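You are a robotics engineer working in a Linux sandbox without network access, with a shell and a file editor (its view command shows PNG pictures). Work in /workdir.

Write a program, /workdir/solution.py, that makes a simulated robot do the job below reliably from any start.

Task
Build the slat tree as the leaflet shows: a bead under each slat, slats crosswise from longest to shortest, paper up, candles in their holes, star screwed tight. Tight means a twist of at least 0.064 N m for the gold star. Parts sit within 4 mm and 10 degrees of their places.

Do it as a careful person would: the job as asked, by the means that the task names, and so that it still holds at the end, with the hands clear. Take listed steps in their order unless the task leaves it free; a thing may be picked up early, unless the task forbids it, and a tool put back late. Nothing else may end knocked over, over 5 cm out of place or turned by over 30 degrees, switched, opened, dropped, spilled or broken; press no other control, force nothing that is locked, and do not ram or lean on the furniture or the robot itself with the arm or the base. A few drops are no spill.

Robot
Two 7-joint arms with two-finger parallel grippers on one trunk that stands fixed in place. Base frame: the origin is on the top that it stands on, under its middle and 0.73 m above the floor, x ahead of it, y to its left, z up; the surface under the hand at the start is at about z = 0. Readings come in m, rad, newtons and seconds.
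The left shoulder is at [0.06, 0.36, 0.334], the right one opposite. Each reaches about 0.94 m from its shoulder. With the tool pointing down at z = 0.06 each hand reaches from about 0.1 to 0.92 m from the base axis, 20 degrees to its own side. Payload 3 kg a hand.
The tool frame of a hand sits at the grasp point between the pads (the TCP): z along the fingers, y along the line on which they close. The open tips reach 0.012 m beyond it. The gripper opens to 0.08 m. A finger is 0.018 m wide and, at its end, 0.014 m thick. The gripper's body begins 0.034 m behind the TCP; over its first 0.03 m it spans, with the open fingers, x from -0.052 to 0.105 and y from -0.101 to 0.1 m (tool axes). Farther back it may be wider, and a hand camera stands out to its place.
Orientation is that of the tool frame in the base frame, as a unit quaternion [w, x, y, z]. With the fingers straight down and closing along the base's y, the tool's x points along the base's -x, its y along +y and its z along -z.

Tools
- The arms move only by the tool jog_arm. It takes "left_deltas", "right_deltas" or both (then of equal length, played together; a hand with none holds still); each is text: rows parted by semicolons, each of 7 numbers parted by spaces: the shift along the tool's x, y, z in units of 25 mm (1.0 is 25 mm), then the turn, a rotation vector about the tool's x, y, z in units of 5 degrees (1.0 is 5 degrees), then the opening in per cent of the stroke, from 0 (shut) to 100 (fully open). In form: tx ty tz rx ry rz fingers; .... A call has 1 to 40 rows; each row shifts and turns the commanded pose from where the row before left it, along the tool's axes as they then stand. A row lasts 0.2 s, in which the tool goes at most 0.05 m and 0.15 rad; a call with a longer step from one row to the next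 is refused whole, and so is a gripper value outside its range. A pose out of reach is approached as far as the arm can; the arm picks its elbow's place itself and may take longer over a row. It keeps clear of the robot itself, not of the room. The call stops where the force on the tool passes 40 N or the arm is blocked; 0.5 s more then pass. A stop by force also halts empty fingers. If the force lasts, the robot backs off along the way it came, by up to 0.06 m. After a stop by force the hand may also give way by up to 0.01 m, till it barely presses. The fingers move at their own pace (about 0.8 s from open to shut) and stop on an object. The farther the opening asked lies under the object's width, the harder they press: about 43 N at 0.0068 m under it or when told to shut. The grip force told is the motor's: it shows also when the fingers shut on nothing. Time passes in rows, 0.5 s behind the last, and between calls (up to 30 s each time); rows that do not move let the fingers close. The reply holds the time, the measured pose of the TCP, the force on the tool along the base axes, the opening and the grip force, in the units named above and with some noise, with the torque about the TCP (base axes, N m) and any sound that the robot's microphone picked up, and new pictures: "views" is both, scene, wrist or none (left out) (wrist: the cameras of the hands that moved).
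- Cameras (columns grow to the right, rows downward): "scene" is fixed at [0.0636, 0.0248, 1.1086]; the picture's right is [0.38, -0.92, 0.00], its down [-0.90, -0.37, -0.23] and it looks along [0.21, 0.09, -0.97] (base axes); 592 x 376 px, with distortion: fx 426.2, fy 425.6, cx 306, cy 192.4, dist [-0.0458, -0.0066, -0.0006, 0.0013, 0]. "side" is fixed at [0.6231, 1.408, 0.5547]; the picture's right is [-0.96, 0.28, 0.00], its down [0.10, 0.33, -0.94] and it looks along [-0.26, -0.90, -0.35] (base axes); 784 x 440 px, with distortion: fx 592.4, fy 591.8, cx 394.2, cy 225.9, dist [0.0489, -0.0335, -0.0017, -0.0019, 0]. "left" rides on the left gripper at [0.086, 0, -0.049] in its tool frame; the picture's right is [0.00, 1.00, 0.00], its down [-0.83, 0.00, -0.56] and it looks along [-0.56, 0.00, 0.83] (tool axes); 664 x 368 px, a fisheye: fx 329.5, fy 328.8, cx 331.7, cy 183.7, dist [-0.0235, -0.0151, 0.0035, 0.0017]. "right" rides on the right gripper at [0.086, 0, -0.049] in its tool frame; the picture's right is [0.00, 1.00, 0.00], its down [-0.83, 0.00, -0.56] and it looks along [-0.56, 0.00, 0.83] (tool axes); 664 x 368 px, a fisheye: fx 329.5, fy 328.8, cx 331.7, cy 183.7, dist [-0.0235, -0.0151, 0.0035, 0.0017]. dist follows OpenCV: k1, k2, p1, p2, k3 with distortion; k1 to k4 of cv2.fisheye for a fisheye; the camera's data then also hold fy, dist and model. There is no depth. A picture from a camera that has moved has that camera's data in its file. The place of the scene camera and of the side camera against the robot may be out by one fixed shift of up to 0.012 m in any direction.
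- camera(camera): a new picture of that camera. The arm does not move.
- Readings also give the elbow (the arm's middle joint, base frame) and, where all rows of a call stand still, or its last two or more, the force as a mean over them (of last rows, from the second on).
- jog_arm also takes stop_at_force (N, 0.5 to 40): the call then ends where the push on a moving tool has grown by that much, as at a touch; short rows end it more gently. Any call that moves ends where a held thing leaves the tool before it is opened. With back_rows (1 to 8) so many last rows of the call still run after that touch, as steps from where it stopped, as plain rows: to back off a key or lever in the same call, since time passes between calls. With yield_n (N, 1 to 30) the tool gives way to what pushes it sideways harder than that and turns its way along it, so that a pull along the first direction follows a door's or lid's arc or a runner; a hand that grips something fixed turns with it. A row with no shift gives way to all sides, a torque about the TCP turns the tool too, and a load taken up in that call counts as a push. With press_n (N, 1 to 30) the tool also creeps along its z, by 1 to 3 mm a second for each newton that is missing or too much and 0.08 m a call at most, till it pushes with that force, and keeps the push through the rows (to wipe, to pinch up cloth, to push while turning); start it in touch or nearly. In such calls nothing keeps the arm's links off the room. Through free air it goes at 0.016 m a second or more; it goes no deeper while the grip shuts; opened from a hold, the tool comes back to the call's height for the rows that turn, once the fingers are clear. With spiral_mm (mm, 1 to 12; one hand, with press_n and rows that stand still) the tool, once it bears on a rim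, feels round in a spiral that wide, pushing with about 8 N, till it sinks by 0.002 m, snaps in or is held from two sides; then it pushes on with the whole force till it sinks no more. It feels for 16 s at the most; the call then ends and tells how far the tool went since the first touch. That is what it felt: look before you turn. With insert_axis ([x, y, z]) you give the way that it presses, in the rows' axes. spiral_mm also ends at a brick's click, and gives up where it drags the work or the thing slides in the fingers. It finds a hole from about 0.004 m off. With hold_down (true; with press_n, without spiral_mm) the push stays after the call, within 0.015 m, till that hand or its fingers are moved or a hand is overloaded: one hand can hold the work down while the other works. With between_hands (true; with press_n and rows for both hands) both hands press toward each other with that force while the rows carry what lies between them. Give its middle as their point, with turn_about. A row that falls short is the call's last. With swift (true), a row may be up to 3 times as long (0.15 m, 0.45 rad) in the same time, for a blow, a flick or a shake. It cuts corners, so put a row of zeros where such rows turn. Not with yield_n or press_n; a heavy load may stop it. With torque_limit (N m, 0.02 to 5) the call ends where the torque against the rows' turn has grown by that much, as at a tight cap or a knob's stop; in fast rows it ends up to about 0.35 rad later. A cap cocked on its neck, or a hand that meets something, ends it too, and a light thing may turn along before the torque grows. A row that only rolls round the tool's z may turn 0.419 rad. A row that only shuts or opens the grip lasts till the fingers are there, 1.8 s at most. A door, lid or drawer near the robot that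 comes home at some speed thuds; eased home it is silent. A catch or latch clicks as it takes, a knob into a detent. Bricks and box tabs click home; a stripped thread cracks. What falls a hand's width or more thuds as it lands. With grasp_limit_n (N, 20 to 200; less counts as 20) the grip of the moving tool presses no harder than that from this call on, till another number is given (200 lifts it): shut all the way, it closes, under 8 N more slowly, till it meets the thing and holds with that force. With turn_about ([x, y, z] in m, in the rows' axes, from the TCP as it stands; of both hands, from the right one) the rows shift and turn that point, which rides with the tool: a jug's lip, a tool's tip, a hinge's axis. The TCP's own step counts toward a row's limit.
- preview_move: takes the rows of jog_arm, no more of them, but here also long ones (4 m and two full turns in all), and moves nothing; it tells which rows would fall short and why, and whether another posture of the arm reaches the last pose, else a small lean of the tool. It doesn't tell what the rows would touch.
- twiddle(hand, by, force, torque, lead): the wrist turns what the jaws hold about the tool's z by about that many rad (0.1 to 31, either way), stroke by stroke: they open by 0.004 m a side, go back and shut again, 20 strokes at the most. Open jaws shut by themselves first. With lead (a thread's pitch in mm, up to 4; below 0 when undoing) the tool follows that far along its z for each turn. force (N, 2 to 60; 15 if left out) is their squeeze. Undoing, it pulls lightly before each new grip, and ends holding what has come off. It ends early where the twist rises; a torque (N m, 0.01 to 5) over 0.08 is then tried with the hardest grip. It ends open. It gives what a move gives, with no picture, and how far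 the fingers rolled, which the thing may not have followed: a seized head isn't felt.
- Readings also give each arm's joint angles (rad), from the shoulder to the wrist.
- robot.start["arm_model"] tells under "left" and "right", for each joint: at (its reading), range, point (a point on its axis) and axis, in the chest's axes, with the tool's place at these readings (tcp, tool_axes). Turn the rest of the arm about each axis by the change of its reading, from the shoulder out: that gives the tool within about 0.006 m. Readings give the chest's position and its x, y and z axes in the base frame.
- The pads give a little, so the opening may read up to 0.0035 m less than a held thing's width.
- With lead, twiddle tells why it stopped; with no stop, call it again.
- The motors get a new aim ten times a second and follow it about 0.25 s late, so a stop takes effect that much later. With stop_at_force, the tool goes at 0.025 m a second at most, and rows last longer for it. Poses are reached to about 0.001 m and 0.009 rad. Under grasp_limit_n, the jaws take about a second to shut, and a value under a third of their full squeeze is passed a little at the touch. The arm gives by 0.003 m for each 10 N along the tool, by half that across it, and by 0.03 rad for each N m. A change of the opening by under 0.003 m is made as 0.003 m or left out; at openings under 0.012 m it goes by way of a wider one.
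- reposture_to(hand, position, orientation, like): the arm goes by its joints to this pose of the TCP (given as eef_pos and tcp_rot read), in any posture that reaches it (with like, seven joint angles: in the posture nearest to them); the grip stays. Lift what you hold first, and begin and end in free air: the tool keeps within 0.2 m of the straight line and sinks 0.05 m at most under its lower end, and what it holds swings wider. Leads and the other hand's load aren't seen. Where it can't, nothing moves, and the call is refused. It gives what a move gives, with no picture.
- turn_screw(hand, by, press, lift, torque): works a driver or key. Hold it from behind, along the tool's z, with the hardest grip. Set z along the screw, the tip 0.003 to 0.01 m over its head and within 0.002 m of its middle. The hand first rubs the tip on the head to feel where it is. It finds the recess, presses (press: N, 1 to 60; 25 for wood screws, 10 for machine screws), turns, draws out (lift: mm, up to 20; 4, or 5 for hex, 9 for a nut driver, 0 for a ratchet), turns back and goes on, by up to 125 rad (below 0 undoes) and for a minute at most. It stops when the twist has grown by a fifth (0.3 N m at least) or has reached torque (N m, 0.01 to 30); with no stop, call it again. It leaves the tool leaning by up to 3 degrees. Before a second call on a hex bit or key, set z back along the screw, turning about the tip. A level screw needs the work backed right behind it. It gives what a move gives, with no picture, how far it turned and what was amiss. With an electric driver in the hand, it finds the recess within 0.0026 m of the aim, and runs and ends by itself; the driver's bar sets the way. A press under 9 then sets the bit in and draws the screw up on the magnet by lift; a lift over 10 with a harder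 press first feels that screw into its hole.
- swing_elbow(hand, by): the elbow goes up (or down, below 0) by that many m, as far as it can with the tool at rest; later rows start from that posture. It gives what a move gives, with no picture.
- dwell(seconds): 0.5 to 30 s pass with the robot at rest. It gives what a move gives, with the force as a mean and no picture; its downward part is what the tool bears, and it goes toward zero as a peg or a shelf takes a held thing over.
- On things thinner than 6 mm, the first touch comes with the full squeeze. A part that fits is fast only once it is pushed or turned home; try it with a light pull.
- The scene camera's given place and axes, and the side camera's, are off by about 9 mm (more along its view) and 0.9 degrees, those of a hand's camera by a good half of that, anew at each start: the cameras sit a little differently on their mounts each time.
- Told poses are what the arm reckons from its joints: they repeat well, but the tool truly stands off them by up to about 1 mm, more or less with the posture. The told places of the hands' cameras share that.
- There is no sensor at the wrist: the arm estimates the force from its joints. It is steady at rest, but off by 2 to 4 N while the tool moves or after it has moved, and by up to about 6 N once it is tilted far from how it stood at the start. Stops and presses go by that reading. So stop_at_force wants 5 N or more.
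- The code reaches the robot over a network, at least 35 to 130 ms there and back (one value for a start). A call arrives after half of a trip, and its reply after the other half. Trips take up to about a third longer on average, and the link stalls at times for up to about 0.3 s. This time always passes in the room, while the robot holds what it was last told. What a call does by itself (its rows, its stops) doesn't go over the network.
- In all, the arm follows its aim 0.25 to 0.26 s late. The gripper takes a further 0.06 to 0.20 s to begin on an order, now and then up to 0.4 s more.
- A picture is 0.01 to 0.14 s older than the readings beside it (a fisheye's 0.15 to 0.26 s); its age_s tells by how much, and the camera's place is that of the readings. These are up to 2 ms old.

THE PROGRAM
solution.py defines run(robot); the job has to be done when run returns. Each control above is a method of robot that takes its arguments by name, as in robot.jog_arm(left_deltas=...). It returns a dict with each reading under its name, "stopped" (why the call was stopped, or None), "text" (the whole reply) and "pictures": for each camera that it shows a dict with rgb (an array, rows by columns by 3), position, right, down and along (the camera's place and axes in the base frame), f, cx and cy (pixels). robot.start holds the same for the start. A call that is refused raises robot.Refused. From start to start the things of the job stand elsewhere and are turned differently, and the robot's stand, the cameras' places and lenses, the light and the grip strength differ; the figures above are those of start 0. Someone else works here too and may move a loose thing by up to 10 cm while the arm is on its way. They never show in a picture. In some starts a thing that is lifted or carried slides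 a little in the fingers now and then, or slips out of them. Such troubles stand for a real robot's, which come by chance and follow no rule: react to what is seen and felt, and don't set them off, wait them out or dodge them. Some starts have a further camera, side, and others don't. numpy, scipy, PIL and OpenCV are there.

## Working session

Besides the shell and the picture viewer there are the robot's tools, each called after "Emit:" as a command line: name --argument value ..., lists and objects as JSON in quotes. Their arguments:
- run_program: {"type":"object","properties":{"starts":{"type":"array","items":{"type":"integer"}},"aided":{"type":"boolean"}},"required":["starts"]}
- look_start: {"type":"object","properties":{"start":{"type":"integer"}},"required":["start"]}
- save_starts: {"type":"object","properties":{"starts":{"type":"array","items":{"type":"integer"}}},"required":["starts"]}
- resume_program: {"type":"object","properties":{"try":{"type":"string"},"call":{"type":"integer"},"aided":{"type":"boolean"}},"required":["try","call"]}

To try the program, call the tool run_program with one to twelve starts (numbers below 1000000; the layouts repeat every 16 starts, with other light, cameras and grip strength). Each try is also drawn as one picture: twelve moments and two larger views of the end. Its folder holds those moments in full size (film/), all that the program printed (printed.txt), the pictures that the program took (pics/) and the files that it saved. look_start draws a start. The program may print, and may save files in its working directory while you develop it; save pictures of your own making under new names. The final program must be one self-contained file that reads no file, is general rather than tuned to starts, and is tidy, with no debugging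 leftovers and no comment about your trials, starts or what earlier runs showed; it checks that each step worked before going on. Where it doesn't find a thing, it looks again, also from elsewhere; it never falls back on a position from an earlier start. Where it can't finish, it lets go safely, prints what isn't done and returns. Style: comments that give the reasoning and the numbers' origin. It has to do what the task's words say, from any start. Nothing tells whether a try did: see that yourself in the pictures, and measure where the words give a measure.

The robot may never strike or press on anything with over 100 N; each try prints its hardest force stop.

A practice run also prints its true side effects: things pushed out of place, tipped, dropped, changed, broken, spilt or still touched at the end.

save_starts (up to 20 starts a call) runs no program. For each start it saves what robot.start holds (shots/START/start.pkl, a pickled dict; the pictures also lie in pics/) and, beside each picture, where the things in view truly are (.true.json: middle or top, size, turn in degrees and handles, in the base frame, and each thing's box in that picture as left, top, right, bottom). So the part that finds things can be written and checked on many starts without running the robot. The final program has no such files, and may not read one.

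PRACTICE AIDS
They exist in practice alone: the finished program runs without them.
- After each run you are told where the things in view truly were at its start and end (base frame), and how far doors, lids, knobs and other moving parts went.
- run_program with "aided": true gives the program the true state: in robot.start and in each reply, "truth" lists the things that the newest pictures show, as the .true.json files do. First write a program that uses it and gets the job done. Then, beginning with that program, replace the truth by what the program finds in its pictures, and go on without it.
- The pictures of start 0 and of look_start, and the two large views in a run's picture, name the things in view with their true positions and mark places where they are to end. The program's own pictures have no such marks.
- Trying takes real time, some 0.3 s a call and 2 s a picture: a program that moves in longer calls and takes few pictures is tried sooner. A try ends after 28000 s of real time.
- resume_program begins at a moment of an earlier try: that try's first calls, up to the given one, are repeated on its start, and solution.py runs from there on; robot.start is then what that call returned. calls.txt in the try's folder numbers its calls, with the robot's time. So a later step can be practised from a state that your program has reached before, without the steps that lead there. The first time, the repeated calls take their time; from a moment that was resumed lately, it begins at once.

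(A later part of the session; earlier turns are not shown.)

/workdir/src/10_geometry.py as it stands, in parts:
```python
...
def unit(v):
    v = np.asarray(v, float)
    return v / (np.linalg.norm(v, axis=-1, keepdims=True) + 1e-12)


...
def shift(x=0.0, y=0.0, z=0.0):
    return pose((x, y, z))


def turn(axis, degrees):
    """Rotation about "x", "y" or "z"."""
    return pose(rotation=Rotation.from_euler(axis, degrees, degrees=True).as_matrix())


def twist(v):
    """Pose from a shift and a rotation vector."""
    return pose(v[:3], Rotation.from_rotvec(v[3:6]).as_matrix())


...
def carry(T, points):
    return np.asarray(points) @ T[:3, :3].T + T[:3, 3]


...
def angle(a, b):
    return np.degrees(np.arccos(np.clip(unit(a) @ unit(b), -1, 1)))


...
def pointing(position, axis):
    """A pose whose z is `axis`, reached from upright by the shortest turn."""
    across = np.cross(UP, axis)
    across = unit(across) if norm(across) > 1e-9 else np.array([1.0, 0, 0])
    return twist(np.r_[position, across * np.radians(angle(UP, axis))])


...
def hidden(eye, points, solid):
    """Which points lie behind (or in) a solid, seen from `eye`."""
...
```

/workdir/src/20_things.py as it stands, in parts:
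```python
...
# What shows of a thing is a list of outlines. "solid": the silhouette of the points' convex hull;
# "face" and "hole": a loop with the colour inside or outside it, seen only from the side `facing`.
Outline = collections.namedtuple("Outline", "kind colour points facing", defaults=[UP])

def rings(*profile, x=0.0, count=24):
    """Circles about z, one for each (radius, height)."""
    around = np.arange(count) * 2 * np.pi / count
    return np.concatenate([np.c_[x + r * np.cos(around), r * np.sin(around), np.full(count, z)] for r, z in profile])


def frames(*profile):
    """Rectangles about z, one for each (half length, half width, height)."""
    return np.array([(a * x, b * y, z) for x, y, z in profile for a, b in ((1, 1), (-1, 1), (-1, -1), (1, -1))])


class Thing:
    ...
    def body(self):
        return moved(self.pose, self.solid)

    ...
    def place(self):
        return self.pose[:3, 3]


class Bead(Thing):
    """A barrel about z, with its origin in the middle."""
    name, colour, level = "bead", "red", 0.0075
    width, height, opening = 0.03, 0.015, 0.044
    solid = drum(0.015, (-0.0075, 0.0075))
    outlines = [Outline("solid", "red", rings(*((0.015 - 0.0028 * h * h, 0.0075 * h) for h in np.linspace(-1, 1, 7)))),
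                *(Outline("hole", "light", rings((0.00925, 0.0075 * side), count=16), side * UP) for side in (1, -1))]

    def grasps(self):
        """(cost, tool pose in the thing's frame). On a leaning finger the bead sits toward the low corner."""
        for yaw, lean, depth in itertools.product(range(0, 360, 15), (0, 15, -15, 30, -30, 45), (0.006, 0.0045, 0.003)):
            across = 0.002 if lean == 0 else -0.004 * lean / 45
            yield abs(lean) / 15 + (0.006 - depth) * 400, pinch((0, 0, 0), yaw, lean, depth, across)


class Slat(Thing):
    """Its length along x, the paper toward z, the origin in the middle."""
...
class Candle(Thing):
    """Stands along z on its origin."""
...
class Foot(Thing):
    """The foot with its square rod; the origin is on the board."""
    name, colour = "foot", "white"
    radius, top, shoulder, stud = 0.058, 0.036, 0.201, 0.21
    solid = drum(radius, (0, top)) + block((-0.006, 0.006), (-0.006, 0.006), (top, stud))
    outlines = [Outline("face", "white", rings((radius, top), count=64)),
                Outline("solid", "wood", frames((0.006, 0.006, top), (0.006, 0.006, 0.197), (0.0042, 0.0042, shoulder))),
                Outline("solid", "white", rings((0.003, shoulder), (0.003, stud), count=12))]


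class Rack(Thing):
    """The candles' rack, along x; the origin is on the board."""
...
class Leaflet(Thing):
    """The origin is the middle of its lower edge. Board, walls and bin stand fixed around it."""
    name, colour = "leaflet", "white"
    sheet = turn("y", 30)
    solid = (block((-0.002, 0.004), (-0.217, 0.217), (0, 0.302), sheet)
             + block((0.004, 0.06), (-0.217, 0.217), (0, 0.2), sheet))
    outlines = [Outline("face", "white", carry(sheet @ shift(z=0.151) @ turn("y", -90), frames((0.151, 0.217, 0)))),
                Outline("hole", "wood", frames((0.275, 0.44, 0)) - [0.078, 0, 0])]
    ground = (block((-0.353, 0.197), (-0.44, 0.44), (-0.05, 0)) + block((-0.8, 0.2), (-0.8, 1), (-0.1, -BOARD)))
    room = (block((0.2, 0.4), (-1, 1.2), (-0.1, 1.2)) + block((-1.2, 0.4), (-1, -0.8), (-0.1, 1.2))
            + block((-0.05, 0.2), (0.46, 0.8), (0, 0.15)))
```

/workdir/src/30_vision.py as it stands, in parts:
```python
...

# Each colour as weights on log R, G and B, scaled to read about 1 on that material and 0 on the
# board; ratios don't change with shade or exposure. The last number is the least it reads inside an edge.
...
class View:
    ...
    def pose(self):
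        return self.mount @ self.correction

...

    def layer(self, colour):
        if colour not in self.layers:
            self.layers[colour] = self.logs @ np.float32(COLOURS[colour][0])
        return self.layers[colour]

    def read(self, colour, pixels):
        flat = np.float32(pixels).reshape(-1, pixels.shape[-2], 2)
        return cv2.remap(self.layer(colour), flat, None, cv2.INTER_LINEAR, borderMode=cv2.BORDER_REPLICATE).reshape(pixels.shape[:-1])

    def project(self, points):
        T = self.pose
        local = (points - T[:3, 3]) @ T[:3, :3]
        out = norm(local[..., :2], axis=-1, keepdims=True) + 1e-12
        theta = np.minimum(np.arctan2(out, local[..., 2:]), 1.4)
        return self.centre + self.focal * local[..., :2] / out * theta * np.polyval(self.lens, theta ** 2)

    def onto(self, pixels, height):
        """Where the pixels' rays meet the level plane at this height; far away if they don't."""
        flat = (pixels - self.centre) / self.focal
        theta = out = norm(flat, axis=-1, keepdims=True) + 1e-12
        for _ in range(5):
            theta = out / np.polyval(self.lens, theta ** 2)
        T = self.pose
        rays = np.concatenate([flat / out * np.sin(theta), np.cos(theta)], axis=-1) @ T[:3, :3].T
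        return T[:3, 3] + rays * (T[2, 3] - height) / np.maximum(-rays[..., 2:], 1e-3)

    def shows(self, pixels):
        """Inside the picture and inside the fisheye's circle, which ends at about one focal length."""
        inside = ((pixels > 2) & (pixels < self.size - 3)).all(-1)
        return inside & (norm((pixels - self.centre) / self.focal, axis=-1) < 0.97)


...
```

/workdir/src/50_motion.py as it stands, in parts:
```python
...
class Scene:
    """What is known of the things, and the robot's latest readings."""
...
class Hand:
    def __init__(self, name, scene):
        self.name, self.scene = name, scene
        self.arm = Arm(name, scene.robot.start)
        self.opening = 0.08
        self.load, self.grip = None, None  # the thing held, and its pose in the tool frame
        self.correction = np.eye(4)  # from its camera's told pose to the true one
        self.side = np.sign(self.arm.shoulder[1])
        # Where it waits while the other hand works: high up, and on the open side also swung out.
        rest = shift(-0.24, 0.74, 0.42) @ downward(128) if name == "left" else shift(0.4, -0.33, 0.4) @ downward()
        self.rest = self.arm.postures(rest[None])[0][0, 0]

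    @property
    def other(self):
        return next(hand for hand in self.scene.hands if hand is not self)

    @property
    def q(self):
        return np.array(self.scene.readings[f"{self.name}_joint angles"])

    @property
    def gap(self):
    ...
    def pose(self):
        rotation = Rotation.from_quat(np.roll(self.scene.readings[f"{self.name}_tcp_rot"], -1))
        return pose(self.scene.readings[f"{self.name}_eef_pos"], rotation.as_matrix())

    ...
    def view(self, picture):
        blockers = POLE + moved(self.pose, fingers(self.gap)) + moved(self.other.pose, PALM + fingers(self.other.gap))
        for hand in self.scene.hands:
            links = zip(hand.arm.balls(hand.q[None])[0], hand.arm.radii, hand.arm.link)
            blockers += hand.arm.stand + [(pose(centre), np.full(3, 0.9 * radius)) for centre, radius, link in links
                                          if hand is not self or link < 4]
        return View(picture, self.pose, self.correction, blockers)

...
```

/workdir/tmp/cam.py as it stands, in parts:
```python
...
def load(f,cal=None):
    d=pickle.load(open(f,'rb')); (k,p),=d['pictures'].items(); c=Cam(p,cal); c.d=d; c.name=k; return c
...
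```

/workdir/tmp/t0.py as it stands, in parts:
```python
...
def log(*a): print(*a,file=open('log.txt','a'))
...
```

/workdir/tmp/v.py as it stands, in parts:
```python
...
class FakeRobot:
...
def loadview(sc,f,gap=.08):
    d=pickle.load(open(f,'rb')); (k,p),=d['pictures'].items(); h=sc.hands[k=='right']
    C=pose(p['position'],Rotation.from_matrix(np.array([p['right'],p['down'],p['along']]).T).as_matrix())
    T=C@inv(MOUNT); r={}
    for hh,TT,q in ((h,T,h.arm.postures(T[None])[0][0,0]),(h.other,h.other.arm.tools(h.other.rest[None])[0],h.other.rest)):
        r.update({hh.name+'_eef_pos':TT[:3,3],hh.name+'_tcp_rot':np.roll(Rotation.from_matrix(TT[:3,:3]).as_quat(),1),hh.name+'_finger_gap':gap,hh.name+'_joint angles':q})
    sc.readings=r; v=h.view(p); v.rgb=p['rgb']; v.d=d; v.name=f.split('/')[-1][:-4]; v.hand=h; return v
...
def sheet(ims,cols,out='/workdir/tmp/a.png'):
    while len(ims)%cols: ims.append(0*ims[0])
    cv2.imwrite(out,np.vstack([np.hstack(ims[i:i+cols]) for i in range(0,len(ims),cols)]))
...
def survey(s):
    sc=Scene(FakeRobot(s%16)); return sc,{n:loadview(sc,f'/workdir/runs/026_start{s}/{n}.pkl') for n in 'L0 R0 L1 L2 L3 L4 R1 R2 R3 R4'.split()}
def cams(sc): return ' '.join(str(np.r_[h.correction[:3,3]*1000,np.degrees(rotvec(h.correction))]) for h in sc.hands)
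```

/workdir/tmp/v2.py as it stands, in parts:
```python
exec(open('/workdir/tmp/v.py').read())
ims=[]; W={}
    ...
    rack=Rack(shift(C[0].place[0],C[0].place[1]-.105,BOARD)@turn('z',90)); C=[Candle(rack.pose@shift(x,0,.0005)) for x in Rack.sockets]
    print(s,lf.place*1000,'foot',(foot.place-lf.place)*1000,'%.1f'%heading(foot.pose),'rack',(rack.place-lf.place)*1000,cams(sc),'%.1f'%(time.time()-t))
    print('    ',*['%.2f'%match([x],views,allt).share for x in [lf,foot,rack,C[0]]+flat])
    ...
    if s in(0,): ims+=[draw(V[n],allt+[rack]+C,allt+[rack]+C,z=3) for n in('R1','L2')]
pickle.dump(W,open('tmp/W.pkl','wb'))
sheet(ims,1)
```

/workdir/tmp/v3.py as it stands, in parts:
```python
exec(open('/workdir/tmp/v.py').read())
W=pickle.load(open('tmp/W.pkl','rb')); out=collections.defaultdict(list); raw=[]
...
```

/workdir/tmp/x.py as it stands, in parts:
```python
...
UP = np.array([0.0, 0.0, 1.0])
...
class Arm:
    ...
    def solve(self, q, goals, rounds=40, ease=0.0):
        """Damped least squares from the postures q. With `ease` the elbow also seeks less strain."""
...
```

```bash
cd /workdir && python - <<'E'
s=open('src/30_vision.py').read()
a=s.index('# Each colour as weights'); b=s.index('    @property\n    def pose(self):')
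s=s[:a]+'''# The materials' R, G and B as multiples of the work board's, measured in the hand cameras' pictures.
COLOURS = {"board": (1, 1, 1), "green": (0.43, 0.84, 0.68), "red": (1.03, 0.4, 0.47), "gold": (1.06, 0.88, 0.3),
           "wood": (1.2, 1.06, 0.88), "white": (1.59, 1.67, 1.88)}
Camera = collections.namedtuple("Camera", "correction tint")  # from its told pose to the true one; how it shows the board


class View:
    """One picture of a hand camera. `mount` is its told pose; `blockers` is what of the robot may hide things."""

    def __init__(self, picture, camera, blockers):
        axes = np.array([picture["right"], picture["down"], picture["along"]]).T
        self.mount = pose(picture["position"], Rotation.from_matrix(axes).as_matrix())
        self.camera, self.blockers = camera, blockers
        self.focal, self.centre = np.array([picture["f"], picture["fy"]]), np.array([picture["cx"], picture["cy"]])
        self.lens = np.r_[picture["dist"][::-1], 1]
        self.size = np.array(picture["rgb"].shape[1::-1])
        self.image = cv2.GaussianBlur(np.float32(picture["rgb"] / np.median(picture["rgb"][::4, ::4, 1])), (0, 0), 0.6)

'''+s[b:]
s=s.replace('return self.mount @ self.correction','return self.mount @ self.camera.correction')
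a=s.index('    def layer(self'); b=s.index('    def project(')
s=s[:a]+'''    def read(self, pixels):
        """The colours at these pixels, with the board at about (1, 1, 1)."""
        flat = np.float32(pixels).reshape(-1, pixels.shape[-2], 2)
        colours = cv2.remap(self.image, flat, None, cv2.INTER_LINEAR, borderMode=cv2.BORDER_REPLICATE)
        return colours.reshape(*pixels.shape[:-1], 3) / self.camera.tint

'''+s[b:]
a=s.index('    def onto('); b=s.index('    def shows(')
s=s[:a]+s[b:]
a=s.index('Marks = ')
s=s[:a]+'''def contrast(outline):
    """Weights on R, G and B whose sum falls where the outline's material ends.

    Around a hole and on white that is plain brightness. Else the sum is 0 on the material in any
    shade and below 0 on the board, so that a dark side face makes no edge against the top.
    """
    colour = unit(COLOURS[outline.colour])
    return colour / 1.5 if outline.kind == "hole" or outline.colour == "white" else unit(colour * colour.sum() - 1)


Marks = collections.namedtuple("Marks", "points pixels normals slopes weights total")


def marks(thing, view, others):
    """Points on the thing's outlines that should show as edges, with their normals (away from the material)."""
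    eye = view.pose[:3, 3]
    parts, cones = [], []
    for outline in thing.outlines:
        loop = carry(thing.pose, outline.points)
        if outline.kind == "solid":
            local = (loop - eye) @ pointing(eye, loop.mean(0) - eye)[:3, :3]
            loop = loop[cv2.convexHull(np.float32(local[:, :2] / np.abs(local[:, 2:]))[:, None], returnPoints=False)[:, 0]]
        sides = np.roll(loop, -1, axis=0) - loop
        facing = outline.kind == "solid" or unit(np.cross(sides[0], sides[1])) @ unit(eye - loop.mean(0)) > 0.2
        outward = unit(np.cross(loop - eye, sides))
        outward *= -np.sign(outward @ (loop.mean(0) - eye))[:, None]
        # One mark for every 4 px, but no more than 12 on a side, so that a slat's short ends count too.
        spans = norm(np.cross(unit(loop + sides / 2 - eye), sides), axis=1) * view.focal[0] / norm(loop - eye, axis=1)
        counts = np.clip(spans // 4, spans > 0.5, 12).astype(int) * facing
        index = np.repeat(np.arange(len(loop)), counts)
        shares = (np.arange(len(index)) - (np.cumsum(counts) - counts)[index] + 0.5) / counts[index]
        parts.append((loop[index] + shares[:, None] * sides[index], sides[index],
                      outward[index] * (-1 if outline.kind == "hole" else 1), np.tile(contrast(outline), (len(index), 1))))
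        if outline.kind == "solid":
            cones.append((loop, outward, outline.colour))
    points, sides, outward, weights = (np.concatenate(column) for column in zip(*parts))

    # An edge doesn't show where something hides it, or where its own colour lies beside it.
    beside = points + outward * norm(points - eye, axis=1, keepdims=True) * 2 / view.focal[0] - eye
    keep = np.ones(len(points), bool)
    for loop, planes, colour in cones:
        covered = (beside @ planes.T).max(axis=1) < 0
        behind = norm(points - eye, axis=1) > norm(loop - eye, axis=1).max() - 0.05 * (colour == "gold")
        keep &= ~(covered & behind & (weights.sum(axis=1) < 1 if colour in ("red", "green") else True))
    total = keep.sum()
    pixels = view.project(points)
    keep &= view.shows(pixels)
    others = [other for other in others if other is not thing]
    alike = [box for other in others if other.colour == thing.colour != "white" for box in other.body()]
    keep[keep] = ~hidden(eye, eye + 3 * beside[keep], alike)
    nearer = points + 0.003 * unit(eye - points)
    keep[keep] = ~hidden(eye, nearer[keep], view.blockers + [box for other in others for box in other.body()])

    points, pixels = points[keep], pixels[keep]
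    slopes = (view.project(points[:, None] + 1e-5 * np.eye(3)) - pixels[:, None]) / 1e-5
    normals = unit(np.einsum("nij,ni->nj", slopes, sides[keep])[:, ::-1] * [1, -1])
    slopes = np.einsum("nij,nj->ni", slopes, normals)
    signs = np.sign((slopes * outward[keep]).sum(axis=1, keepdims=True))
    return Marks(points, pixels, normals * signs, slopes * signs, weights[keep], total)


def edges(found, view, reach):
    """For each mark, how many px along its normal the material ends (nan if not within `reach`)."""
    if not len(found.points):
        return np.zeros(0)
    blur = max(0.8, reach / 5)
    steps = np.arange(-int(2 * reach + 6 * blur + 4), int(2 * reach + 6 * blur + 4) + 1) / 2
    normals = found.normals[:, None]
    lines = found.pixels[:, None] + steps[:, None] * normals
    colours = np.mean([view.read(lines + along * normals[..., ::-1] * [1, -1]) for along in (-1, 0, 1)], axis=0)
    profile = (colours * found.weights[:, None]).sum(axis=-1)
    # The slope, scaled to the height of a step that the lens has blurred by about 1 px. Noise is about 0.02.
    drop = -ndimage.gaussian_filter1d(profile, 2 * blur, order=1, mode="nearest") * 5 * np.hypot(blur, 1.1)
    inner, outer = (np.roll(profile, side * int(2 * blur + 3), axis=1) for side in (1, -1))
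    peaks = (drop > np.roll(drop, 1, axis=1)) & (drop >= np.roll(drop, -1, axis=1)) & (np.abs(steps) <= reach)
    peaks &= (drop > 0.07) & (inner > 0.55 * outer) & view.shows(lines)
    best = np.argmax(peaks * np.sqrt(np.abs(drop)) * np.exp(-0.7 * (steps / reach) ** 2), axis=1)
    a, b, c = (drop[np.arange(len(best)), np.clip(best + i, 0, len(steps) - 1)] for i in (-1, 0, 1))
    return np.where(peaks.any(axis=1), steps[best] + 0.25 * (a - c) / (a - 2 * b + c - 1e-9), np.nan)


def leeway(sideways, height, tilt, yaw):
    """How far a pose may be off along and about x, y and z (standard deviations, given in mm and degrees)."""
    return np.r_[np.broadcast_to(sideways, 2) / 1000, height / 1000, np.radians(np.r_[np.broadcast_to(tilt, 2), yaw])]


STANDING = leeway(20, 0.1, 0.1, 30)
LEANING = leeway(20, 6, 25, 30)
Match = collections.namedtuple("Match", "share seen")


def fit(groups, views, others=(), reach=10, mounts=None):
    """Moves each rigid group (things, leeway) onto its edges, by robust Gauss-Newton over a narrowing search.

    With `mounts` (a leeway) the cameras' corrections are fitted too. A group's edges may also lie
    about a third of a pixel in or out in each view, since blur lets the brighter side grow.
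    """
    cameras = list({id(view.camera): view.camera for view in views}.values()) if mounts is not None else []
    sigmas = np.concatenate([*(spread for _, spread in groups), *[mounts] * len(cameras), np.full(2 * len(views), 0.3)])
    state, first_bias = np.zeros(len(sigmas)), 6 * (len(groups) + len(cameras))
    for span in (reach, reach, max(reach / 2, 3), max(reach / 4, 3), 2.5, 2):
        rows, misses = [], []
        for (g, (things, _)), (v, view) in itertools.product(enumerate(groups), enumerate(views)):
            for thing in things:
                found = marks(thing, view, others)
                offsets = edges(found, view, span)
                good = np.isfinite(offsets)
                points, slopes, T = found.points[good], found.slopes[good], view.pose
                row = np.zeros((len(points), len(sigmas)))
                row[:, 6 * g:6 * g + 6] = np.c_[slopes, np.cross(points - things[0].place, slopes)]
                for c, camera in enumerate(cameras, len(groups)):
                    if camera is view.camera:
                        row[:, 6 * c:6 * c + 6] = -np.c_[slopes @ T[:3, :3], np.cross(points - T[:3, 3], slopes) @ T[:3, :3]]
                bias = first_bias + 2 * v + (found.weights[good].sum(axis=1) > 1)
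                row[np.arange(len(points)), bias] = 1
                rows.append(row)
                misses.append(offsets[good] - state[bias])
        J, miss, step = np.concatenate(rows) * sigmas, np.concatenate(misses), np.zeros(len(sigmas))
        for scale in (span, span / 2, span / 3, span / 3):
            weighted = J.T / (1 + ((miss - J @ step) / scale) ** 2) ** 2 / max(1, span / 5) ** 2
            step = np.linalg.solve(weighted @ J + np.eye(len(step)), weighted @ miss - state / sigmas)
        step *= sigmas
        state += step
        for g, (things, _) in enumerate(groups):
            pivot = pose(things[0].place)
            for thing in things:
                thing.pose = pivot @ twist(step[6 * g:6 * g + 6]) @ inv(pivot) @ thing.pose
        for c, camera in enumerate(cameras, len(groups)):
            camera.correction[:] = camera.correction @ twist(step[6 * c:6 * c + 6])


def match(things, views, others=()):
    """The share of the marks that have their edge within 1.2 px + 0.5 mm, and how many whole outlines' worth show."""
    hits = count = seen = 0
    for view, thing in itertools.product(views, things):
        found = marks(thing, view, others)
        hits += (np.abs(edges(found, view, 4)) < 1.2 + 0.0005 * norm(found.slopes, axis=1)).sum()
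        count += len(found.points)
        seen += len(found.points) / max(found.total, 1) / len(things)
    return Match(hits / (count + 2), seen)


def sweep(thing, view, shifts):
    """Moves the thing by whichever of the shifts puts the most contrast across its outlines."""
    found = marks(thing, view, ())
    pixels = view.project(found.points + shifts[:, None])
    inside, outside = ((view.read(pixels + side * found.normals) * found.weights).sum(axis=-1) for side in (-5, 5))
    thing.pose = pose(shifts[np.argmax((np.clip(inside - outside, -0.5, 0.5) * view.shows(pixels)).sum(axis=1))]) @ thing.pose
'''
open('src/30_vision.py','w').write(s)

s=open('src/20_things.py').read()
s=s.replace('''# "face" and "hole": a loop with the colour inside or outside it, seen only from the side `facing`.
Outline = collections.namedtuple("Outline", "kind colour points facing", defaults=[UP])''','''# "face" and "hole": a loop with the colour inside or outside it, which shows where it runs anticlockwise.
Outline = collections.namedtuple("Outline", "kind colour points")''')
s=s.replace('''Outline("hole", "light", rings((0.00925, 0.0075 * side), count=16), side * UP) for side in (1, -1))''','''Outline("hole", "red", rings((0.00925, 0.0075 * side), count=16)[::side]) for side in (1, -1))''')
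s=s.replace('''Outline("hole", "wood", frames((0.275, 0.44, 0)) - [0.078, 0, 0])''','''Outline("face", "board", frames((0.275, 0.44, 0)) - [0.078, 0, 0])''')
open('src/20_things.py','w').write(s)
s=open('src/50_motion.py').read()
s=s.replace("self.correction = np.eye(4)  # from its camera's told pose to the true one","self.camera = Camera(np.eye(4), np.array([1.08, 1, 0.84]))")
s=s.replace("View(picture, self.pose, self.correction, blockers)","View(picture, self.camera, blockers)")
open('src/50_motion.py','w').write(s)
s=open('tmp/v.py').read().replace('h.correction','h.camera.correction'); open('tmp/v.py','w').write(s)
E
echo
```

```text
(no output)
```

```bash
cd /workdir && python - <<'E'
s=open('src/30_vision.py').read()
s=s.replace('''COLOURS = {"board": (1, 1, 1), "green": (0.43, 0.84, 0.68), "red": (1.03, 0.4, 0.47), "gold": (1.06, 0.88, 0.3),
           "wood": (1.2, 1.06, 0.88), "white": (1.59, 1.67, 1.88)}''','''COLOURS = {"green": (0.43, 0.84, 0.68), "red": (1.03, 0.4, 0.47), "gold": (1.06, 0.88, 0.3),
           "wood": (1.2, 1.06, 0.88), "white": (1.59, 1.67, 1.88)}''')
s=s.replace('''        parts.append((loop[index] + shares[:, None] * sides[index], sides[index],
                      outward[index] * (-1 if outline.kind == "hole" else 1), np.tile(contrast(outline), (len(index), 1))))
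        if outline.kind == "solid":
            cones.append((loop, outward, outline.colour))
    points, sides, outward, weights = (np.concatenate(column) for column in zip(*parts))
''','''        hole = outline.kind == "hole"
        parts.append((loop[index] + shares[:, None] * sides[index], sides[index], outward[index] * (-1 if hole else 1),
                      np.tile(contrast(outline), (len(index), 1)), np.full(len(index), "hole" if hole else outline.colour)))
        if not hole:
            cones.append((outward, norm(loop.mean(0) - eye), outline.colour))
    points, sides, outward, weights, kinds = (np.concatenate(column) for column in zip(*parts))
''')
s=s.replace('''    for loop, planes, colour in cones:
        covered = (beside @ planes.T).max(axis=1) < 0
        behind = norm(points - eye, axis=1) > norm(loop - eye, axis=1).max() - 0.05 * (colour == "gold")
        keep &= ~(covered & behind & (weights.sum(axis=1) < 1 if colour in ("red", "green") else True))
''','''    for planes, distance, colour in cones:
        covered = ((beside @ planes.T).max(axis=1) < 0) & (kinds != "hole")
        keep &= ~(covered & ((kinds == colour) | (norm(points - eye, axis=1) > distance)))
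''')
s+='''

class Plan:
    """A top view of the work area, made of several pictures, in which things are searched by their footprints."""
    cell = 0.0025

    def __init__(self, views, leaflet, colour, height, known):
        self.corner = np.r_[-0.05, leaflet.place[1] - 0.7]
        x, y = np.meshgrid(*(self.corner[i] + self.cell * np.arange(count) for i, count in enumerate((310, 540))))
        points = np.dstack([x, y, np.full_like(x, height)])

        def hue(rgb):  # brightness counts little, since shade changes it
            logs = np.log(np.asarray(rgb) + 0.1)
            return logs - 0.8 * logs.mean(axis=-1, keepdims=True)

        wanted, total, count = hue(COLOURS[colour]), 0, 0
        for view in views:
            pixels, eye, coarse = view.project(points), view.pose[:3, 3], points[2::5, 2::5]
            behind = hidden(eye, coarse.reshape(-1, 3), view.blockers + known).reshape(coarse.shape[:2])
            weight = view.shows(pixels) * ~behind.repeat(5, 0).repeat(5, 1) / ((points - eye) ** 2).sum(axis=-1)
            total += weight * np.maximum(1 - norm(hue(view.read(pixels)) - wanted, axis=-1) / norm(wanted - hue((1, 1, 1))), 0)
            count += weight
        self.likeness = np.float32(total / (count + 0.1))

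    def search(self, thing, rest, count):
        """The best few places for the thing, lying as in `rest`: its colour inside the footprint and none around."""
        best, yaws = np.zeros_like(self.likeness), np.zeros_like(self.likeness)
        shapes = [carry(rest, outline.points) for outline in thing.outlines if outline.colour == thing.colour]
        half = int(norm(np.concatenate(shapes)[:, :2], axis=1).max() / self.cell) + 5
        for yaw in thing.yaws:
            inside = np.zeros((2 * half + 1, 2 * half + 1), np.float32)
            for shape in shapes:
                corners = (carry(turn("z", yaw), shape)[:, :2] / self.cell + half) * 16
                cv2.fillConvexPoly(inside, cv2.convexHull(np.int32(corners)), 1, shift=4)
            around = cv2.dilate(inside, np.ones((7, 7))) - inside
            score = cv2.filter2D(self.likeness, -1, inside / inside.sum() - around / around.sum(), borderType=cv2.BORDER_CONSTANT)
            yaws[score > best] = yaw
            best = np.maximum(best, score)
        for _ in range(count):
            row, column = np.unravel_index(np.argmax(best), best.shape)
            if best[row, column] > 0.06:
                yield shift(*self.corner + self.cell * np.array([column, row])) @ turn("z", yaws[row, column]) @ rest
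            cv2.circle(best, (int(column), int(row)), 8, 0, -1)
'''
open('src/30_vision.py','w').write(s)
s=open('src/20_things.py').read()
s=s.replace(''',
                Outline("face", "board", frames((0.275, 0.44, 0)) - [0.078, 0, 0])]''',']')
open('src/20_things.py','w').write(s)
s=open('tmp/v2.py').read().replace('h.correction','h.camera.correction'); open('tmp/v2.py','w').write(s)
E
python tmp/v2.py
```

```text
Traceback (most recent call last):
  File "/workdir/tmp/v2.py", line 8, in <module>
    fit([([lf],STANDING)],views,reach=24,cameras=leeway(6,6,.5,.5))
    ~~~^^^^^^^^^^^^^^^^^^^^^^^^^^^^^^^^^^^^^^^^^^^^^^^^^^^^^^^^^^^^
TypeError: fit() got an unexpected keyword argument 'cameras'
```

```bash
cd /workdir && sed -i 's/cameras=leeway/mounts=leeway/g' tmp/v2.py && python tmp/v2.py && cat >> tmp/v.py <<'E'
def residuals(t,views,others,reach=4):
    R=[]
    for v in views:
        m=marks(t,v,others); o=edges(m,v,reach); P=carry(inv(t.pose),m.points); n=unit(m.slopes)@t.pose[:3,:3]
        R.append(np.c_[P*1000,n,o,o/norm(m.slopes,axis=1)*1000,m.weights.sum(1)>1])
    return np.concatenate(R)
def rep(name,R,**sel):
    print(name,*['| %s n%d f%.2f %.2fpx %.2fmm sd%.2f'%(k,m.sum(),np.isfinite(R[m,6]).mean(),np.nanmedian(R[m,6]),np.nanmedian(R[m,7]),1.48*np.nanmedian(np.abs(R[m,6]-np.nanmedian(R[m,6])))) for k,m in sel.items() if m.sum()>3])
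E
cat > tmp/v3.py <<'E'
exec(open('/workdir/tmp/v.py').read())
W=pickle.load(open('tmp/W.pkl','rb')); out=collections.defaultdict(list)
for s in W:
    sc,V=survey(s); w=W[s]; views=list(V.values())
    for h,c in zip(sc.hands,w['cal']): h.camera.correction[:]=c
    T=[Leaflet(w['lf']),Foot(w['foot']),Rack(w['rack'])]+[Bead(p) if n=='bead' else Slat(p,l) for n,l,p in w['flat']]
    T+=[Candle(w['rack']@shift(x,0,.0005)) for x in Rack.sockets]
    for t in T:
        R=residuals(t,views,T,8 if t.name=='leaflet' else 3)
        if isinstance(t,Slat): R[:,0]=np.where(np.abs(R[:,0])>t.length*500-.01,999,R[:,0])
        out[type(t).__name__].append(R)
o={k:np.concatenate(v) for k,v in out.items()}
R=o['Leaflet']; rep('leaflet',R,bottom=R[:,2]<1,top=R[:,2]>260,left=R[:,1]>216,right=R[:,1]<-216)
for z in (0,60,120,180): rep(' z%d'%z,R,**{k:m&(R[:,2]>z+1)&(R[:,2]<z+60) for k,m in dict(leftout=(R[:,1]>216)&(R[:,3]>.3),leftmid=(R[:,1]>216)&(abs(R[:,3])<.3),rightout=(R[:,1]<-216)&(R[:,3]>.3),rightmid=(R[:,1]<-216)&(abs(R[:,3])<.3)).items()})
R=o['Foot']; r=norm(R[:,:2],axis=1); rep('foot',R,rimup=(r>50)&(R[:,5]>.2),rimdown=(r>50)&(R[:,5]<-.2),rod=(r<9)&(R[:,2]>40)&(R[:,2]<196),shoulder=(r>4)&(R[:,2]>196),stud=(r<4)&(R[:,2]>200)&(R[:,2]<209.9),studtop=(r<4)&(R[:,2]>209.9))
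R=o['Rack']; rep('rack',R,endtop=(abs(R[:,0])>125.9)&(R[:,2]>11),endbot=(abs(R[:,0])>125.9)&(R[:,2]<1),sidetop=(abs(R[:,1])>13.9)&(R[:,2]>11),sidebot=(abs(R[:,1])>13.9)&(R[:,2]<1))
R=o['Bead']; rep('bead',R,hole=R[:,8]>0,up=(R[:,8]==0)&(R[:,5]>.3),mid=(R[:,8]==0)&(abs(R[:,5])<.3),down=(R[:,8]==0)&(R[:,5]<-.3))
R=o['Slat']; h=R[:,8]>0; rep('slat',R,sq=h&(abs(R[:,0])<8),sock=h&(abs(R[:,0])>8),endtop=(R[:,0]>900)&(R[:,2]>5),endbot=(R[:,0]>900)&(R[:,2]<-5),sidetop=(abs(R[:,1])>14.9)&(R[:,2]>5),sidebot=(abs(R[:,1])>14.9)&(R[:,2]<-5))
R=o['Candle']; h=R[:,8]>0; rep('candle',R,side=h&(R[:,2]>12)&(R[:,2]<37),top=h&(R[:,2]>37),flame=~h)
E
python tmp/v3.py
```

```text
0 [532.08 235.35   9.  ] foot [-172.62   -5.36   -0.24] 0.4 rack [-128.08 -270.35    0.  ] [ 1.9  -5.53  3.59  0.13 -0.23  0.4 ] [-0.42  1.77  1.1  -0.92 -0.1   0.14] 2.3
     0.68 0.94 0.56 0.44 0.99 0.95 0.97 0.99 0.75 0.89 0.96 0.92 0.95
17 [531.81 286.02   9.01] foot [-172.48   -5.93   -0.19] 0.8 rack [-127.81 -271.02   -0.01] [ 4.58  0.86 -1.49  0.51 -0.07 -0.03] [ 0.14 -1.37 -4.5   0.02 -0.3  -0.62] 2.7
     0.73 0.93 0.77 0.52 0.99 0.97 0.97 0.95 0.98 0.84 0.92 0.91 0.98 0.82 0.94
34 [532.53 184.81   9.  ] foot [-172.75   -5.32   -0.22] 1.6 rack [-128.53 -269.81   -0.  ] [-3.58 -2.02 -4.17  0.3  -0.06  0.03] [ 0.29  4.93 14.8   0.16 -0.18  0.59] 2.7
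     0.69 0.94 0.57 0.52 0.99 0.98 0.99 0.99 0.97 0.83 0.89 0.91 0.97 0.84 0.96
51 [531.64 -27.23   9.01] foot [-172.38    6.47   -0.3 ] -0.4 rack [-127.64 -257.77   -0.01] [-2.46 -0.3  -2.42  0.45  0.1  -0.13] [-2.39  0.31 -5.71 -0.12  0.25 -0.23] 2.9
     0.64 0.91 0.54 0.47 0.99 0.99 0.99 0.98 0.99 0.98 0.82 0.84 0.88 0.99 0.85 0.94
68 [531.77 237.14   9.  ] foot [-172.42   -6.51   -0.23] 1.2 rack [-127.77 -272.14   -0.  ] [ 0.9   3.33  6.76  0.67 -0.26 -0.3 ] [-0.24  3.83 -7.63  0.27  0.01 -0.44] 2.6
     0.69 0.95 0.57 0.48 0.96 0.99 0.99 0.91 0.99 0.81 0.90 0.93 0.81 0.94
85 [529.55 186.03   9.01] foot [-172.16   -5.83   -0.12] 1.1 rack [-125.55 -271.03   -0.01] [-1.12 -2.14  1.34 -0.05 -0.16  0.26] [ 5.76  0.93  1.77 -0.18 -0.59  0.19] 2.3
     0.69 0.93 0.48 0.32 0.99 0.98 0.97 0.83 0.86 0.93 0.97 0.83 0.92
102 [480.12 238.08   9.01] foot [-171.46   -7.49   -0.17] 0.1 rack [-126.12 -273.08   -0.01] [-1.31 -2.83 -7.19 -0.65  0.1   0.62] [ 1.61  2.82 -4.57 -0.15  0.26 -0.29] 2.2
     0.64 0.93 0.63 0.48 0.99 0.99 0.99 0.97 0.99 0.72 0.92 0.95 0.91
119 [531.91 284.24   9.01] foot [-172.63   -5.67   -0.23] 0.2 rack [-127.91 -269.24   -0.01] [-0.73  6.2   5.22 -0.3   0.46  0.02] [ 0.91 -1.1  10.02  0.16  1.06  0.23] 2.3
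     0.71 0.95 0.70 0.40 0.88 0.94 0.99 0.99 0.96 0.81 0.91 0.97 0.83 0.95
leaflet | bottom n592 f0.99 -0.01px -0.01mm sd0.29 | top n106 f0.93 1.61px 2.57mm sd0.47 | left n323 f0.77 -4.95px -6.57mm sd3.94 | right n343 f0.98 -0.45px -0.63mm sd1.49
 z0 | leftmid n58 f0.71 -5.92px -9.98mm sd3.14 | rightout n23 f1.00 -1.51px -2.73mm sd0.27 | rightmid n65 f1.00 -0.26px -0.34mm sd0.73
 z60 | leftmid n46 f0.63 -5.68px -7.21mm sd3.11 | rightout n25 f1.00 -1.54px -2.63mm sd0.24 | rightmid n45 f1.00 -0.10px -0.12mm sd0.88
 z120 | leftmid n29 f0.45 -6.47px -9.93mm sd2.31 | rightout n17 f1.00 -1.42px -2.32mm sd0.29 | rightmid n28 f0.86 -0.18px -0.21mm sd1.04
 z180 | leftmid n23 f0.61 -6.77px -10.15mm sd1.16 | rightout n15 f1.00 -1.56px -2.69mm sd0.41 | rightmid n24 f0.88 -0.18px -0.21mm sd1.29
foot | rimup n1680 f1.00 -0.46px -0.63mm sd0.19 | rimdown n966 f1.00 0.05px 0.08mm sd0.28 | rod n1396 f0.96 -0.06px -0.07mm sd0.29 | shoulder n234 f0.53 0.02px 0.02mm sd0.68 | stud n364 f0.90 -0.33px -0.25mm sd0.82 | studtop n283 f0.89 -1.24px -1.04mm sd0.82
rack | endtop n274 f0.77 -0.21px -0.29mm sd1.44 | endbot n167 f0.92 -0.86px -1.28mm sd0.71 | sidetop n604 f0.81 0.96px 1.32mm sd1.00 | sidebot n668 f0.81 -0.04px -0.05mm sd0.97
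bead | hole n4212 f1.00 0.40px 0.58mm sd0.30 | up n2481 f0.99 -0.09px -0.14mm sd0.72 | mid n3778 f0.99 0.08px 0.12mm sd0.32 | down n2136 f1.00 0.07px 0.11mm sd0.23
slat | sq n1720 f0.99 0.12px 0.17mm sd0.38 | sock n3214 f0.97 -0.21px -0.33mm sd1.23 | endtop n1181 f0.85 -0.09px -0.13mm sd0.47 | endbot n1039 f0.96 -0.10px -0.15mm sd0.43 | sidetop n3302 f0.83 0.14px 0.21mm sd0.40 | sidebot n3081 f0.99 0.00px 0.00mm sd0.29
candle | side n1143 f0.93 0.16px 0.24mm sd0.78 | top n2859 f0.93 0.04px 0.05mm sd1.08 | flame n2755 f0.46 -0.00px -0.01mm sd0.86
```

```bash
cd /workdir && python - <<'E'
s=open('src/20_things.py').read()
s=s.replace('frames((0.151, 0.217, 0))','frames((0.151, 0.21, 0))')
s=s.replace('rings((radius, top), count=64)','rings((radius - 0.0003, top - 0.0007), count=64)')
open('src/20_things.py','w').write(s)
s=open('tmp/v2.py').read()
s=s.replace("    print(s,lf.place","    fit([([rack]+C,STANDING)],views,allt+[rack]+C,reach=3)\n    print(s,lf.place")
open('tmp/v2.py','w').write(s)
s=open('tmp/v3.py').read()
s=s.replace('216','209').replace("R[:,0]=np.where(np.abs(R[:,0])>t.length*500-.01,999,R[:,0])","R[:,0]=np.where(np.abs(R[:,0])>t.length*500-.01,999,R[:,0]); out['L%d'%round(t.length*1000)].append(R)")
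s+='''
for k in('L230','L200','L170'):
    R=o[k]; R=R[(R[:,8]>0)&(abs(R[:,0])>8)]; d=R[:,3]*np.sign(R[:,0]); rep(k,R,outerrim=d<-.7,innerrim=d>.7,sides=abs(d)<.5)
'''
open('tmp/v3.py','w').write(s)
E
python tmp/v2.py | grep foot; python tmp/v3.py
```

```text
0 [531.83 230.44   9.02] foot [-172.37   -0.42   -0.19] 0.5 rack [-127.7  -266.54   -0.03] [ 1.91 -5.57  3.77  0.13 -0.23  0.4 ] [-0.45  1.58  1.29 -0.94 -0.1   0.14] 2.8
17 [531.71 281.79   9.03] foot [-172.31   -1.5    -0.16] 0.7 rack [-127.29 -266.75   -0.07] [ 4.63  0.85 -1.42  0.51 -0.08 -0.03] [ 0.18 -1.5  -4.4   0.   -0.31 -0.62] 3.1
34 [532.51 179.44   9.02] foot [-172.7     0.04   -0.25] 1.5 rack [-128.02 -265.37   -0.05] [-3.52 -2.05 -3.97  0.31 -0.06  0.03] [ 0.34  4.78 14.85  0.15 -0.19  0.58] 3.1
51 [531.57 -22.46   9.03] foot [-172.29    1.57   -0.33] -0.5 rack [-127.24 -263.35   -0.06] [-2.47 -0.36 -2.31  0.44  0.1  -0.13] [-2.36  0.25 -5.58 -0.12  0.25 -0.23] 3.2
68 [531.72 231.63   9.02] foot [-172.32   -0.99   -0.24] 1.1 rack [-126.89 -266.37   -0.05] [ 0.93  3.23  6.9   0.67 -0.26 -0.31] [-0.22  3.79 -7.59  0.27  0.01 -0.45] 2.9
85 [529.39 179.96   9.03] foot [-172.02    0.17   -0.07] 1.1 rack [-127.71 -264.45   -0.07] [-1.01 -2.1   1.59 -0.04 -0.18  0.27] [ 5.68  0.94  2.01 -0.18 -0.58  0.2 ] 2.7
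102 [480.   231.9    9.02] foot [-171.39   -1.26   -0.15] 0.2 rack [-125.93 -265.68   -0.03] [-1.28 -2.89 -7.06 -0.65  0.09  0.61] [ 1.57  2.8  -4.52 -0.16  0.26 -0.29] 2.6
119 [531.8  279.86   9.03] foot [-172.47   -1.18   -0.21] 0.3 rack [-127.81 -266.7    -0.06] [-0.69  6.16  5.35 -0.31  0.45  0.02] [ 0.93 -1.23 10.19  0.14  1.06  0.23] 2.8
leaflet | bottom n596 f0.99 -0.02px -0.04mm sd0.24 | top n107 f0.91 1.59px 2.62mm sd0.43 | left n338 f0.98 0.93px 1.38mm sd1.07 | right n341 f1.00 0.98px 1.34mm sd1.70
 z0 | leftmid n62 f1.00 0.16px 0.23mm sd0.62 | rightout n22 f1.00 -0.71px -1.42mm sd0.27 | rightmid n65 f1.00 0.79px 1.11mm sd0.83
 z60 | leftmid n46 f1.00 -0.07px -0.10mm sd0.70 | rightout n25 f1.00 -0.54px -1.01mm sd0.59 | rightmid n45 f1.00 1.13px 1.42mm sd1.32
 z120 | leftmid n29 f1.00 -0.42px -0.55mm sd1.03 | rightout n16 f1.00 -0.40px -0.74mm sd0.41 | rightmid n28 f1.00 0.84px 1.00mm sd1.29
 z180 | leftmid n25 f1.00 0.28px 0.41mm sd0.64 | rightout n15 f1.00 -0.51px -0.96mm sd0.32 | rightmid n24 f1.00 0.36px 0.42mm sd1.67
foot | rimup n1677 f1.00 -0.11px -0.15mm sd0.17 | rimdown n968 f1.00 0.10px 0.14mm sd0.27 | rod n1397 f0.96 -0.06px -0.07mm sd0.29 | shoulder n235 f0.53 0.04px 0.03mm sd0.66 | stud n365 f0.90 -0.24px -0.18mm sd0.82 | studtop n283 f0.89 -1.31px -1.09mm sd0.78
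rack | endtop n273 f0.78 0.36px 0.48mm sd1.12 | endbot n167 f0.92 -0.67px -1.03mm sd0.47 | sidetop n604 f0.80 0.92px 1.25mm sd0.89 | sidebot n669 f0.81 0.07px 0.12mm sd0.92
bead | hole n4212 f1.00 0.40px 0.58mm sd0.29 | up n2482 f1.00 -0.12px -0.18mm sd0.73 | mid n3775 f0.99 0.08px 0.12mm sd0.32 | down n2134 f1.00 0.08px 0.14mm sd0.22
slat | sq n1727 f0.99 0.12px 0.17mm sd0.38 | sock n3215 f0.97 -0.22px -0.35mm sd1.23 | endtop n1183 f0.85 -0.13px -0.19mm sd0.48 | endbot n1041 f0.96 -0.08px -0.12mm sd0.42 | sidetop n3302 f0.83 0.14px 0.20mm sd0.40 | sidebot n3093 f0.99 0.00px 0.00mm sd0.28
candle | side n1146 f0.92 0.18px 0.26mm sd0.50 | top n2858 f0.93 0.13px 0.17mm sd0.73 | flame n2752 f0.50 0.07px 0.09mm sd0.51
L230 | outerrim n201 f0.90 -1.33px -1.85mm sd0.49 | innerrim n204 f0.98 1.02px 1.35mm sd0.32 | sides n442 f1.00 0.01px 0.01mm sd0.70
L200 | outerrim n128 f0.92 -1.79px -2.56mm sd0.72 | innerrim n128 f1.00 1.39px 1.89mm sd0.23 | sides n266 f0.99 -0.22px -0.31mm sd1.09
L170 | outerrim n192 f1.00 -1.26px -1.80mm sd0.51 | innerrim n197 f0.99 0.25px 0.36mm sd0.54 | sides n447 f1.00 -0.68px -1.06mm sd0.51
```

```bash
cd /workdir && ls runs/008*/ runs/012*/ runs/013*/ runs/009*/ runs/014*/ runs/015*/ runs/016*/ | grep -v png | tr '\n' ' '; cat > tmp/v4.py <<'E'
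exec(open('/workdir/tmp/v.py').read())
W=pickle.load(open('tmp/W.pkl','rb')); rows=[]
for L in (.23,.2,.17):
    acc=0; n=0
    for s in W:
        sc,V=survey(s); w=W[s]
        for h,c in zip(sc.hands,w['cal']): h.camera.correction[:]=c
        for nm,l,p in w['flat']:
            if abs(l-L)<.001:
                x,y=np.meshgrid(np.arange(-600,601)*.0002,np.arange(-100,101)*.0002); P=carry(p,np.dstack([x,y,0*x+.006]))
                for v in V.values():
                    px=v.project(P); e=v.pose[:3,3]
                    if v.shows(px).all() and not hidden(e,P[::20,::20].reshape(-1,3),v.blockers).any() and angle(e-p[:3,3],UP)<35: acc=acc+v.read(px); n+=1
    im=np.uint8(np.clip(acc/n*170,0,255))[:,:,::-1].copy(); print(L,n)
    for sx in (-1,1): cv2.circle(im,(600+int(sx*(L/2-.015)/.0002),100),27,(255,0,255),1)
    rows.append(im)
sheet(rows,1)
E
python tmp/v4.py
```

```text
runs/008_start0/: b0_a.pkl b0_b.pkl b0_c.pkl b0_d.pkl b1_a.pkl b1_b.pkl b1_c.pkl b1_d.pkl calls.txt film log.txt pics printed.txt r0.pkl r1.pkl r2.pkl r3.pkl r4.pkl r5.pkl r6.pkl s0_a.pkl s0_b.pkl s0_c.pkl s0_d.pkl s1_a.pkl solution.py  runs/009_start0/: calls.txt film log.txt p0.pkl p1.pkl p2.pkl p3.pkl p4.pkl pics printed.txt q0.pkl q4.pkl solution.py  runs/012_start0/: b2_a.pkl b2_b.pkl b2_c.pkl b2_d.pkl b3_a.pkl b3_b.pkl b3_c.pkl b3_d.pkl b4_a.pkl b4_b.pkl b4_c.pkl b4_d.pkl calls.txt film log.txt pics printed.txt s1_a.pkl s1_b.pkl s1_c.pkl s1_d.pkl s2_a.pkl s2_b.pkl s2_c.pkl s2_d.pkl s3_a.pkl s3_b.pkl s3_c.pkl s3_d.pkl solution.py  runs/013_start0/: b5_a.pkl b5_b.pkl b5_c.pkl b5_d.pkl c0_a.pkl c0_b.pkl c0_c.pkl c0_e0.pkl c0_e1.pkl c0_e2.pkl calls.txt film log.txt pics printed.txt put.pkl s4_a.pkl s4_b.pkl s4_c.pkl s4_d.pkl s5_a.pkl s5_b.pkl s5_c.pkl s5_d.pkl solution.py  runs/014_start0/: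 calls.txt film i0.pkl i1.pkl i2.pkl i3.pkl i4.pkl i5.pkl j0a.pkl j0b.pkl j1a.pkl j1b.pkl j2a.pkl j2b.pkl j3a.pkl j3b.pkl j4a.pkl j4b.pkl j5a.pkl j5b.pkl j6a.pkl j6b.pkl j7a.pkl j7b.pkl log.txt pics printed.txt solution.py  runs/015_start0/: G.pkl calls.txt film h0.pkl h0s.pkl h1.pkl h2.pkl h2a.pkl h2s.pkl log.txt pics printed.txt rel.pkl rel2.pkl solution.py st_a.pkl st_b.pkl  runs/016_start0/: calls.txt film k0.pkl k0r.pkl k1.pkl k2.pkl k3.pkl log.txt pics printed.txt put.pkl s0.pkl s1.pkl s1l.pkl s1s.pkl solution.py 0.23 28
0.2 12
0.17 24
```

View /workdir/tmp/a.png

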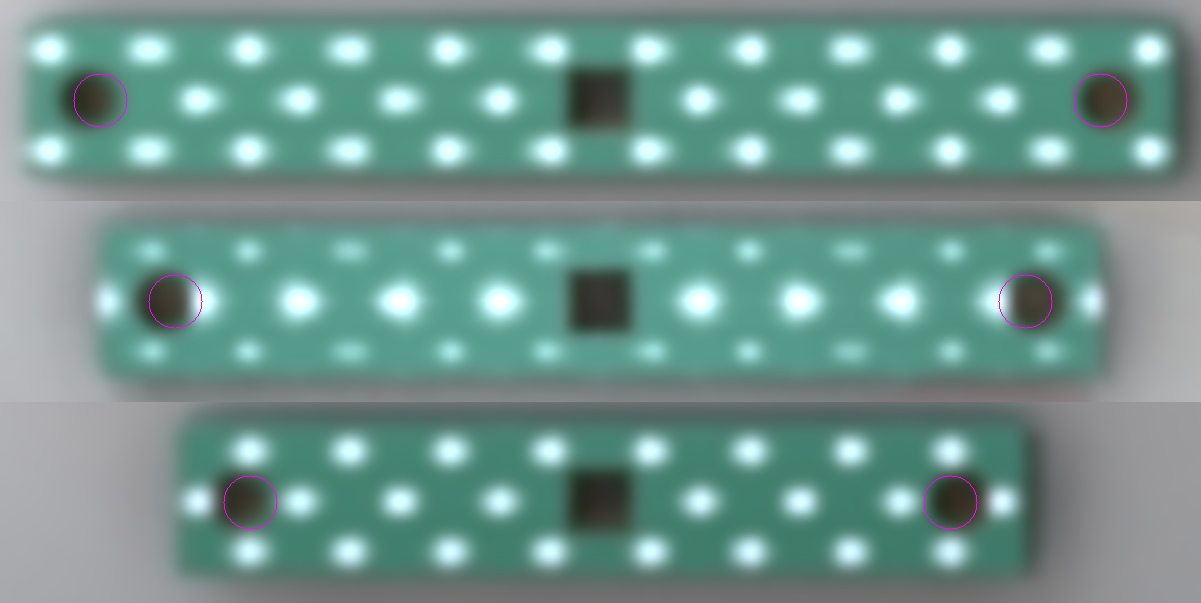

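```bash
cd /workdir && cat >> tmp/v.py <<'E'
def close(f,gap=.044):
    sc=Scene(FakeRobot(0)); w=pickle.load(open('/workdir/tmp/W.pkl','rb'))[0]
    for h,c in zip(sc.hands,w['cal']): h.camera.correction[:]=c
    v=loadview(sc,f'/workdir/runs/{f[:3]}_start0/{f[4:]}.pkl',gap); T=[]
    for n,p in v.d.get('things',[]):
        T.append(Slat(p,int(n.split()[0])/1000) if 'slat' in n else dict(bead=Bead,foot=Foot,rack=Rack,candle=Candle,star=Star)[n](p))
    return v,T
def rect(v,T,xs,ys,z,res=.0001):
    x,y=np.meshgrid(np.arange(*xs,res),np.arange(*ys,res)); return np.uint8(np.clip(v.read(v.project(carry(T,np.dstack([x,y,0*x+z]))))*150,0,255))[:,:,::-1].copy()
E
cat > tmp/v4.py <<'E'
exec(open('/workdir/tmp/v.py').read())
rows=[]
for f,k in (('008/s0_a',0),('012/s1_a',1),('012/s2_a',2),('013/c0_c',0),('014/j0a',0),('013/c0_e1',0)):
    v,T=close(f); s=T[8+k]; p0=s.pose.copy()
    s.outlines=s.outlines[:2]; fit([([s],LEANING if k==1 else STANDING)],[v],T,reach=12); print(f,(s.place-p0[:3,3])*1000,match([s],[v],T))
    for x in (s.sockets[0],0,s.sockets[1]):
        im=rect(v,s.pose,(x-.0175,x+.0175),(-.0175,.0175),.006)[:350,:350]
        if x: cv2.circle(im,(175+int(np.sign(x)*10),175),55,(255,0,255),1)
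        else: cv2.rectangle(im,(110,110),(240,240),(255,0,255),1)
        cv2.rectangle(im,(25 if x<0 else -5,25),(325 if x>0 else 400,325),(0,255,255),1); rows.append(cv2.resize(im,(300,300)))
sheet(rows,6)
E
python tmp/v4.py
```

```text
008/s0_a [ 1.71 -0.56  0.01] Match(share=np.float64(0.9), seen=np.float64(0.7837837837837838))
012/s1_a [ 0.34  1.43 -2.12] Match(share=np.float64(0.9090909090909091), seen=np.float64(0.6883116883116883))
012/s2_a [-0.04  0.36  0.01] Match(share=np.float64(0.9206349206349206), seen=np.float64(0.8133333333333334))
013/c0_c [-0.37 -0.26  0.  ] Match(share=np.float64(0.9428571428571428), seen=np.float64(0.515625))
014/j0a [ 0.77 -0.66  0.  ] Match(share=np.float64(0.17073170731707318), seen=np.float64(0.5571428571428572))
013/c0_e1 [-0.41  0.19  0.02] Match(share=np.float64(0.95), seen=np.float64(0.5588235294117647))
```

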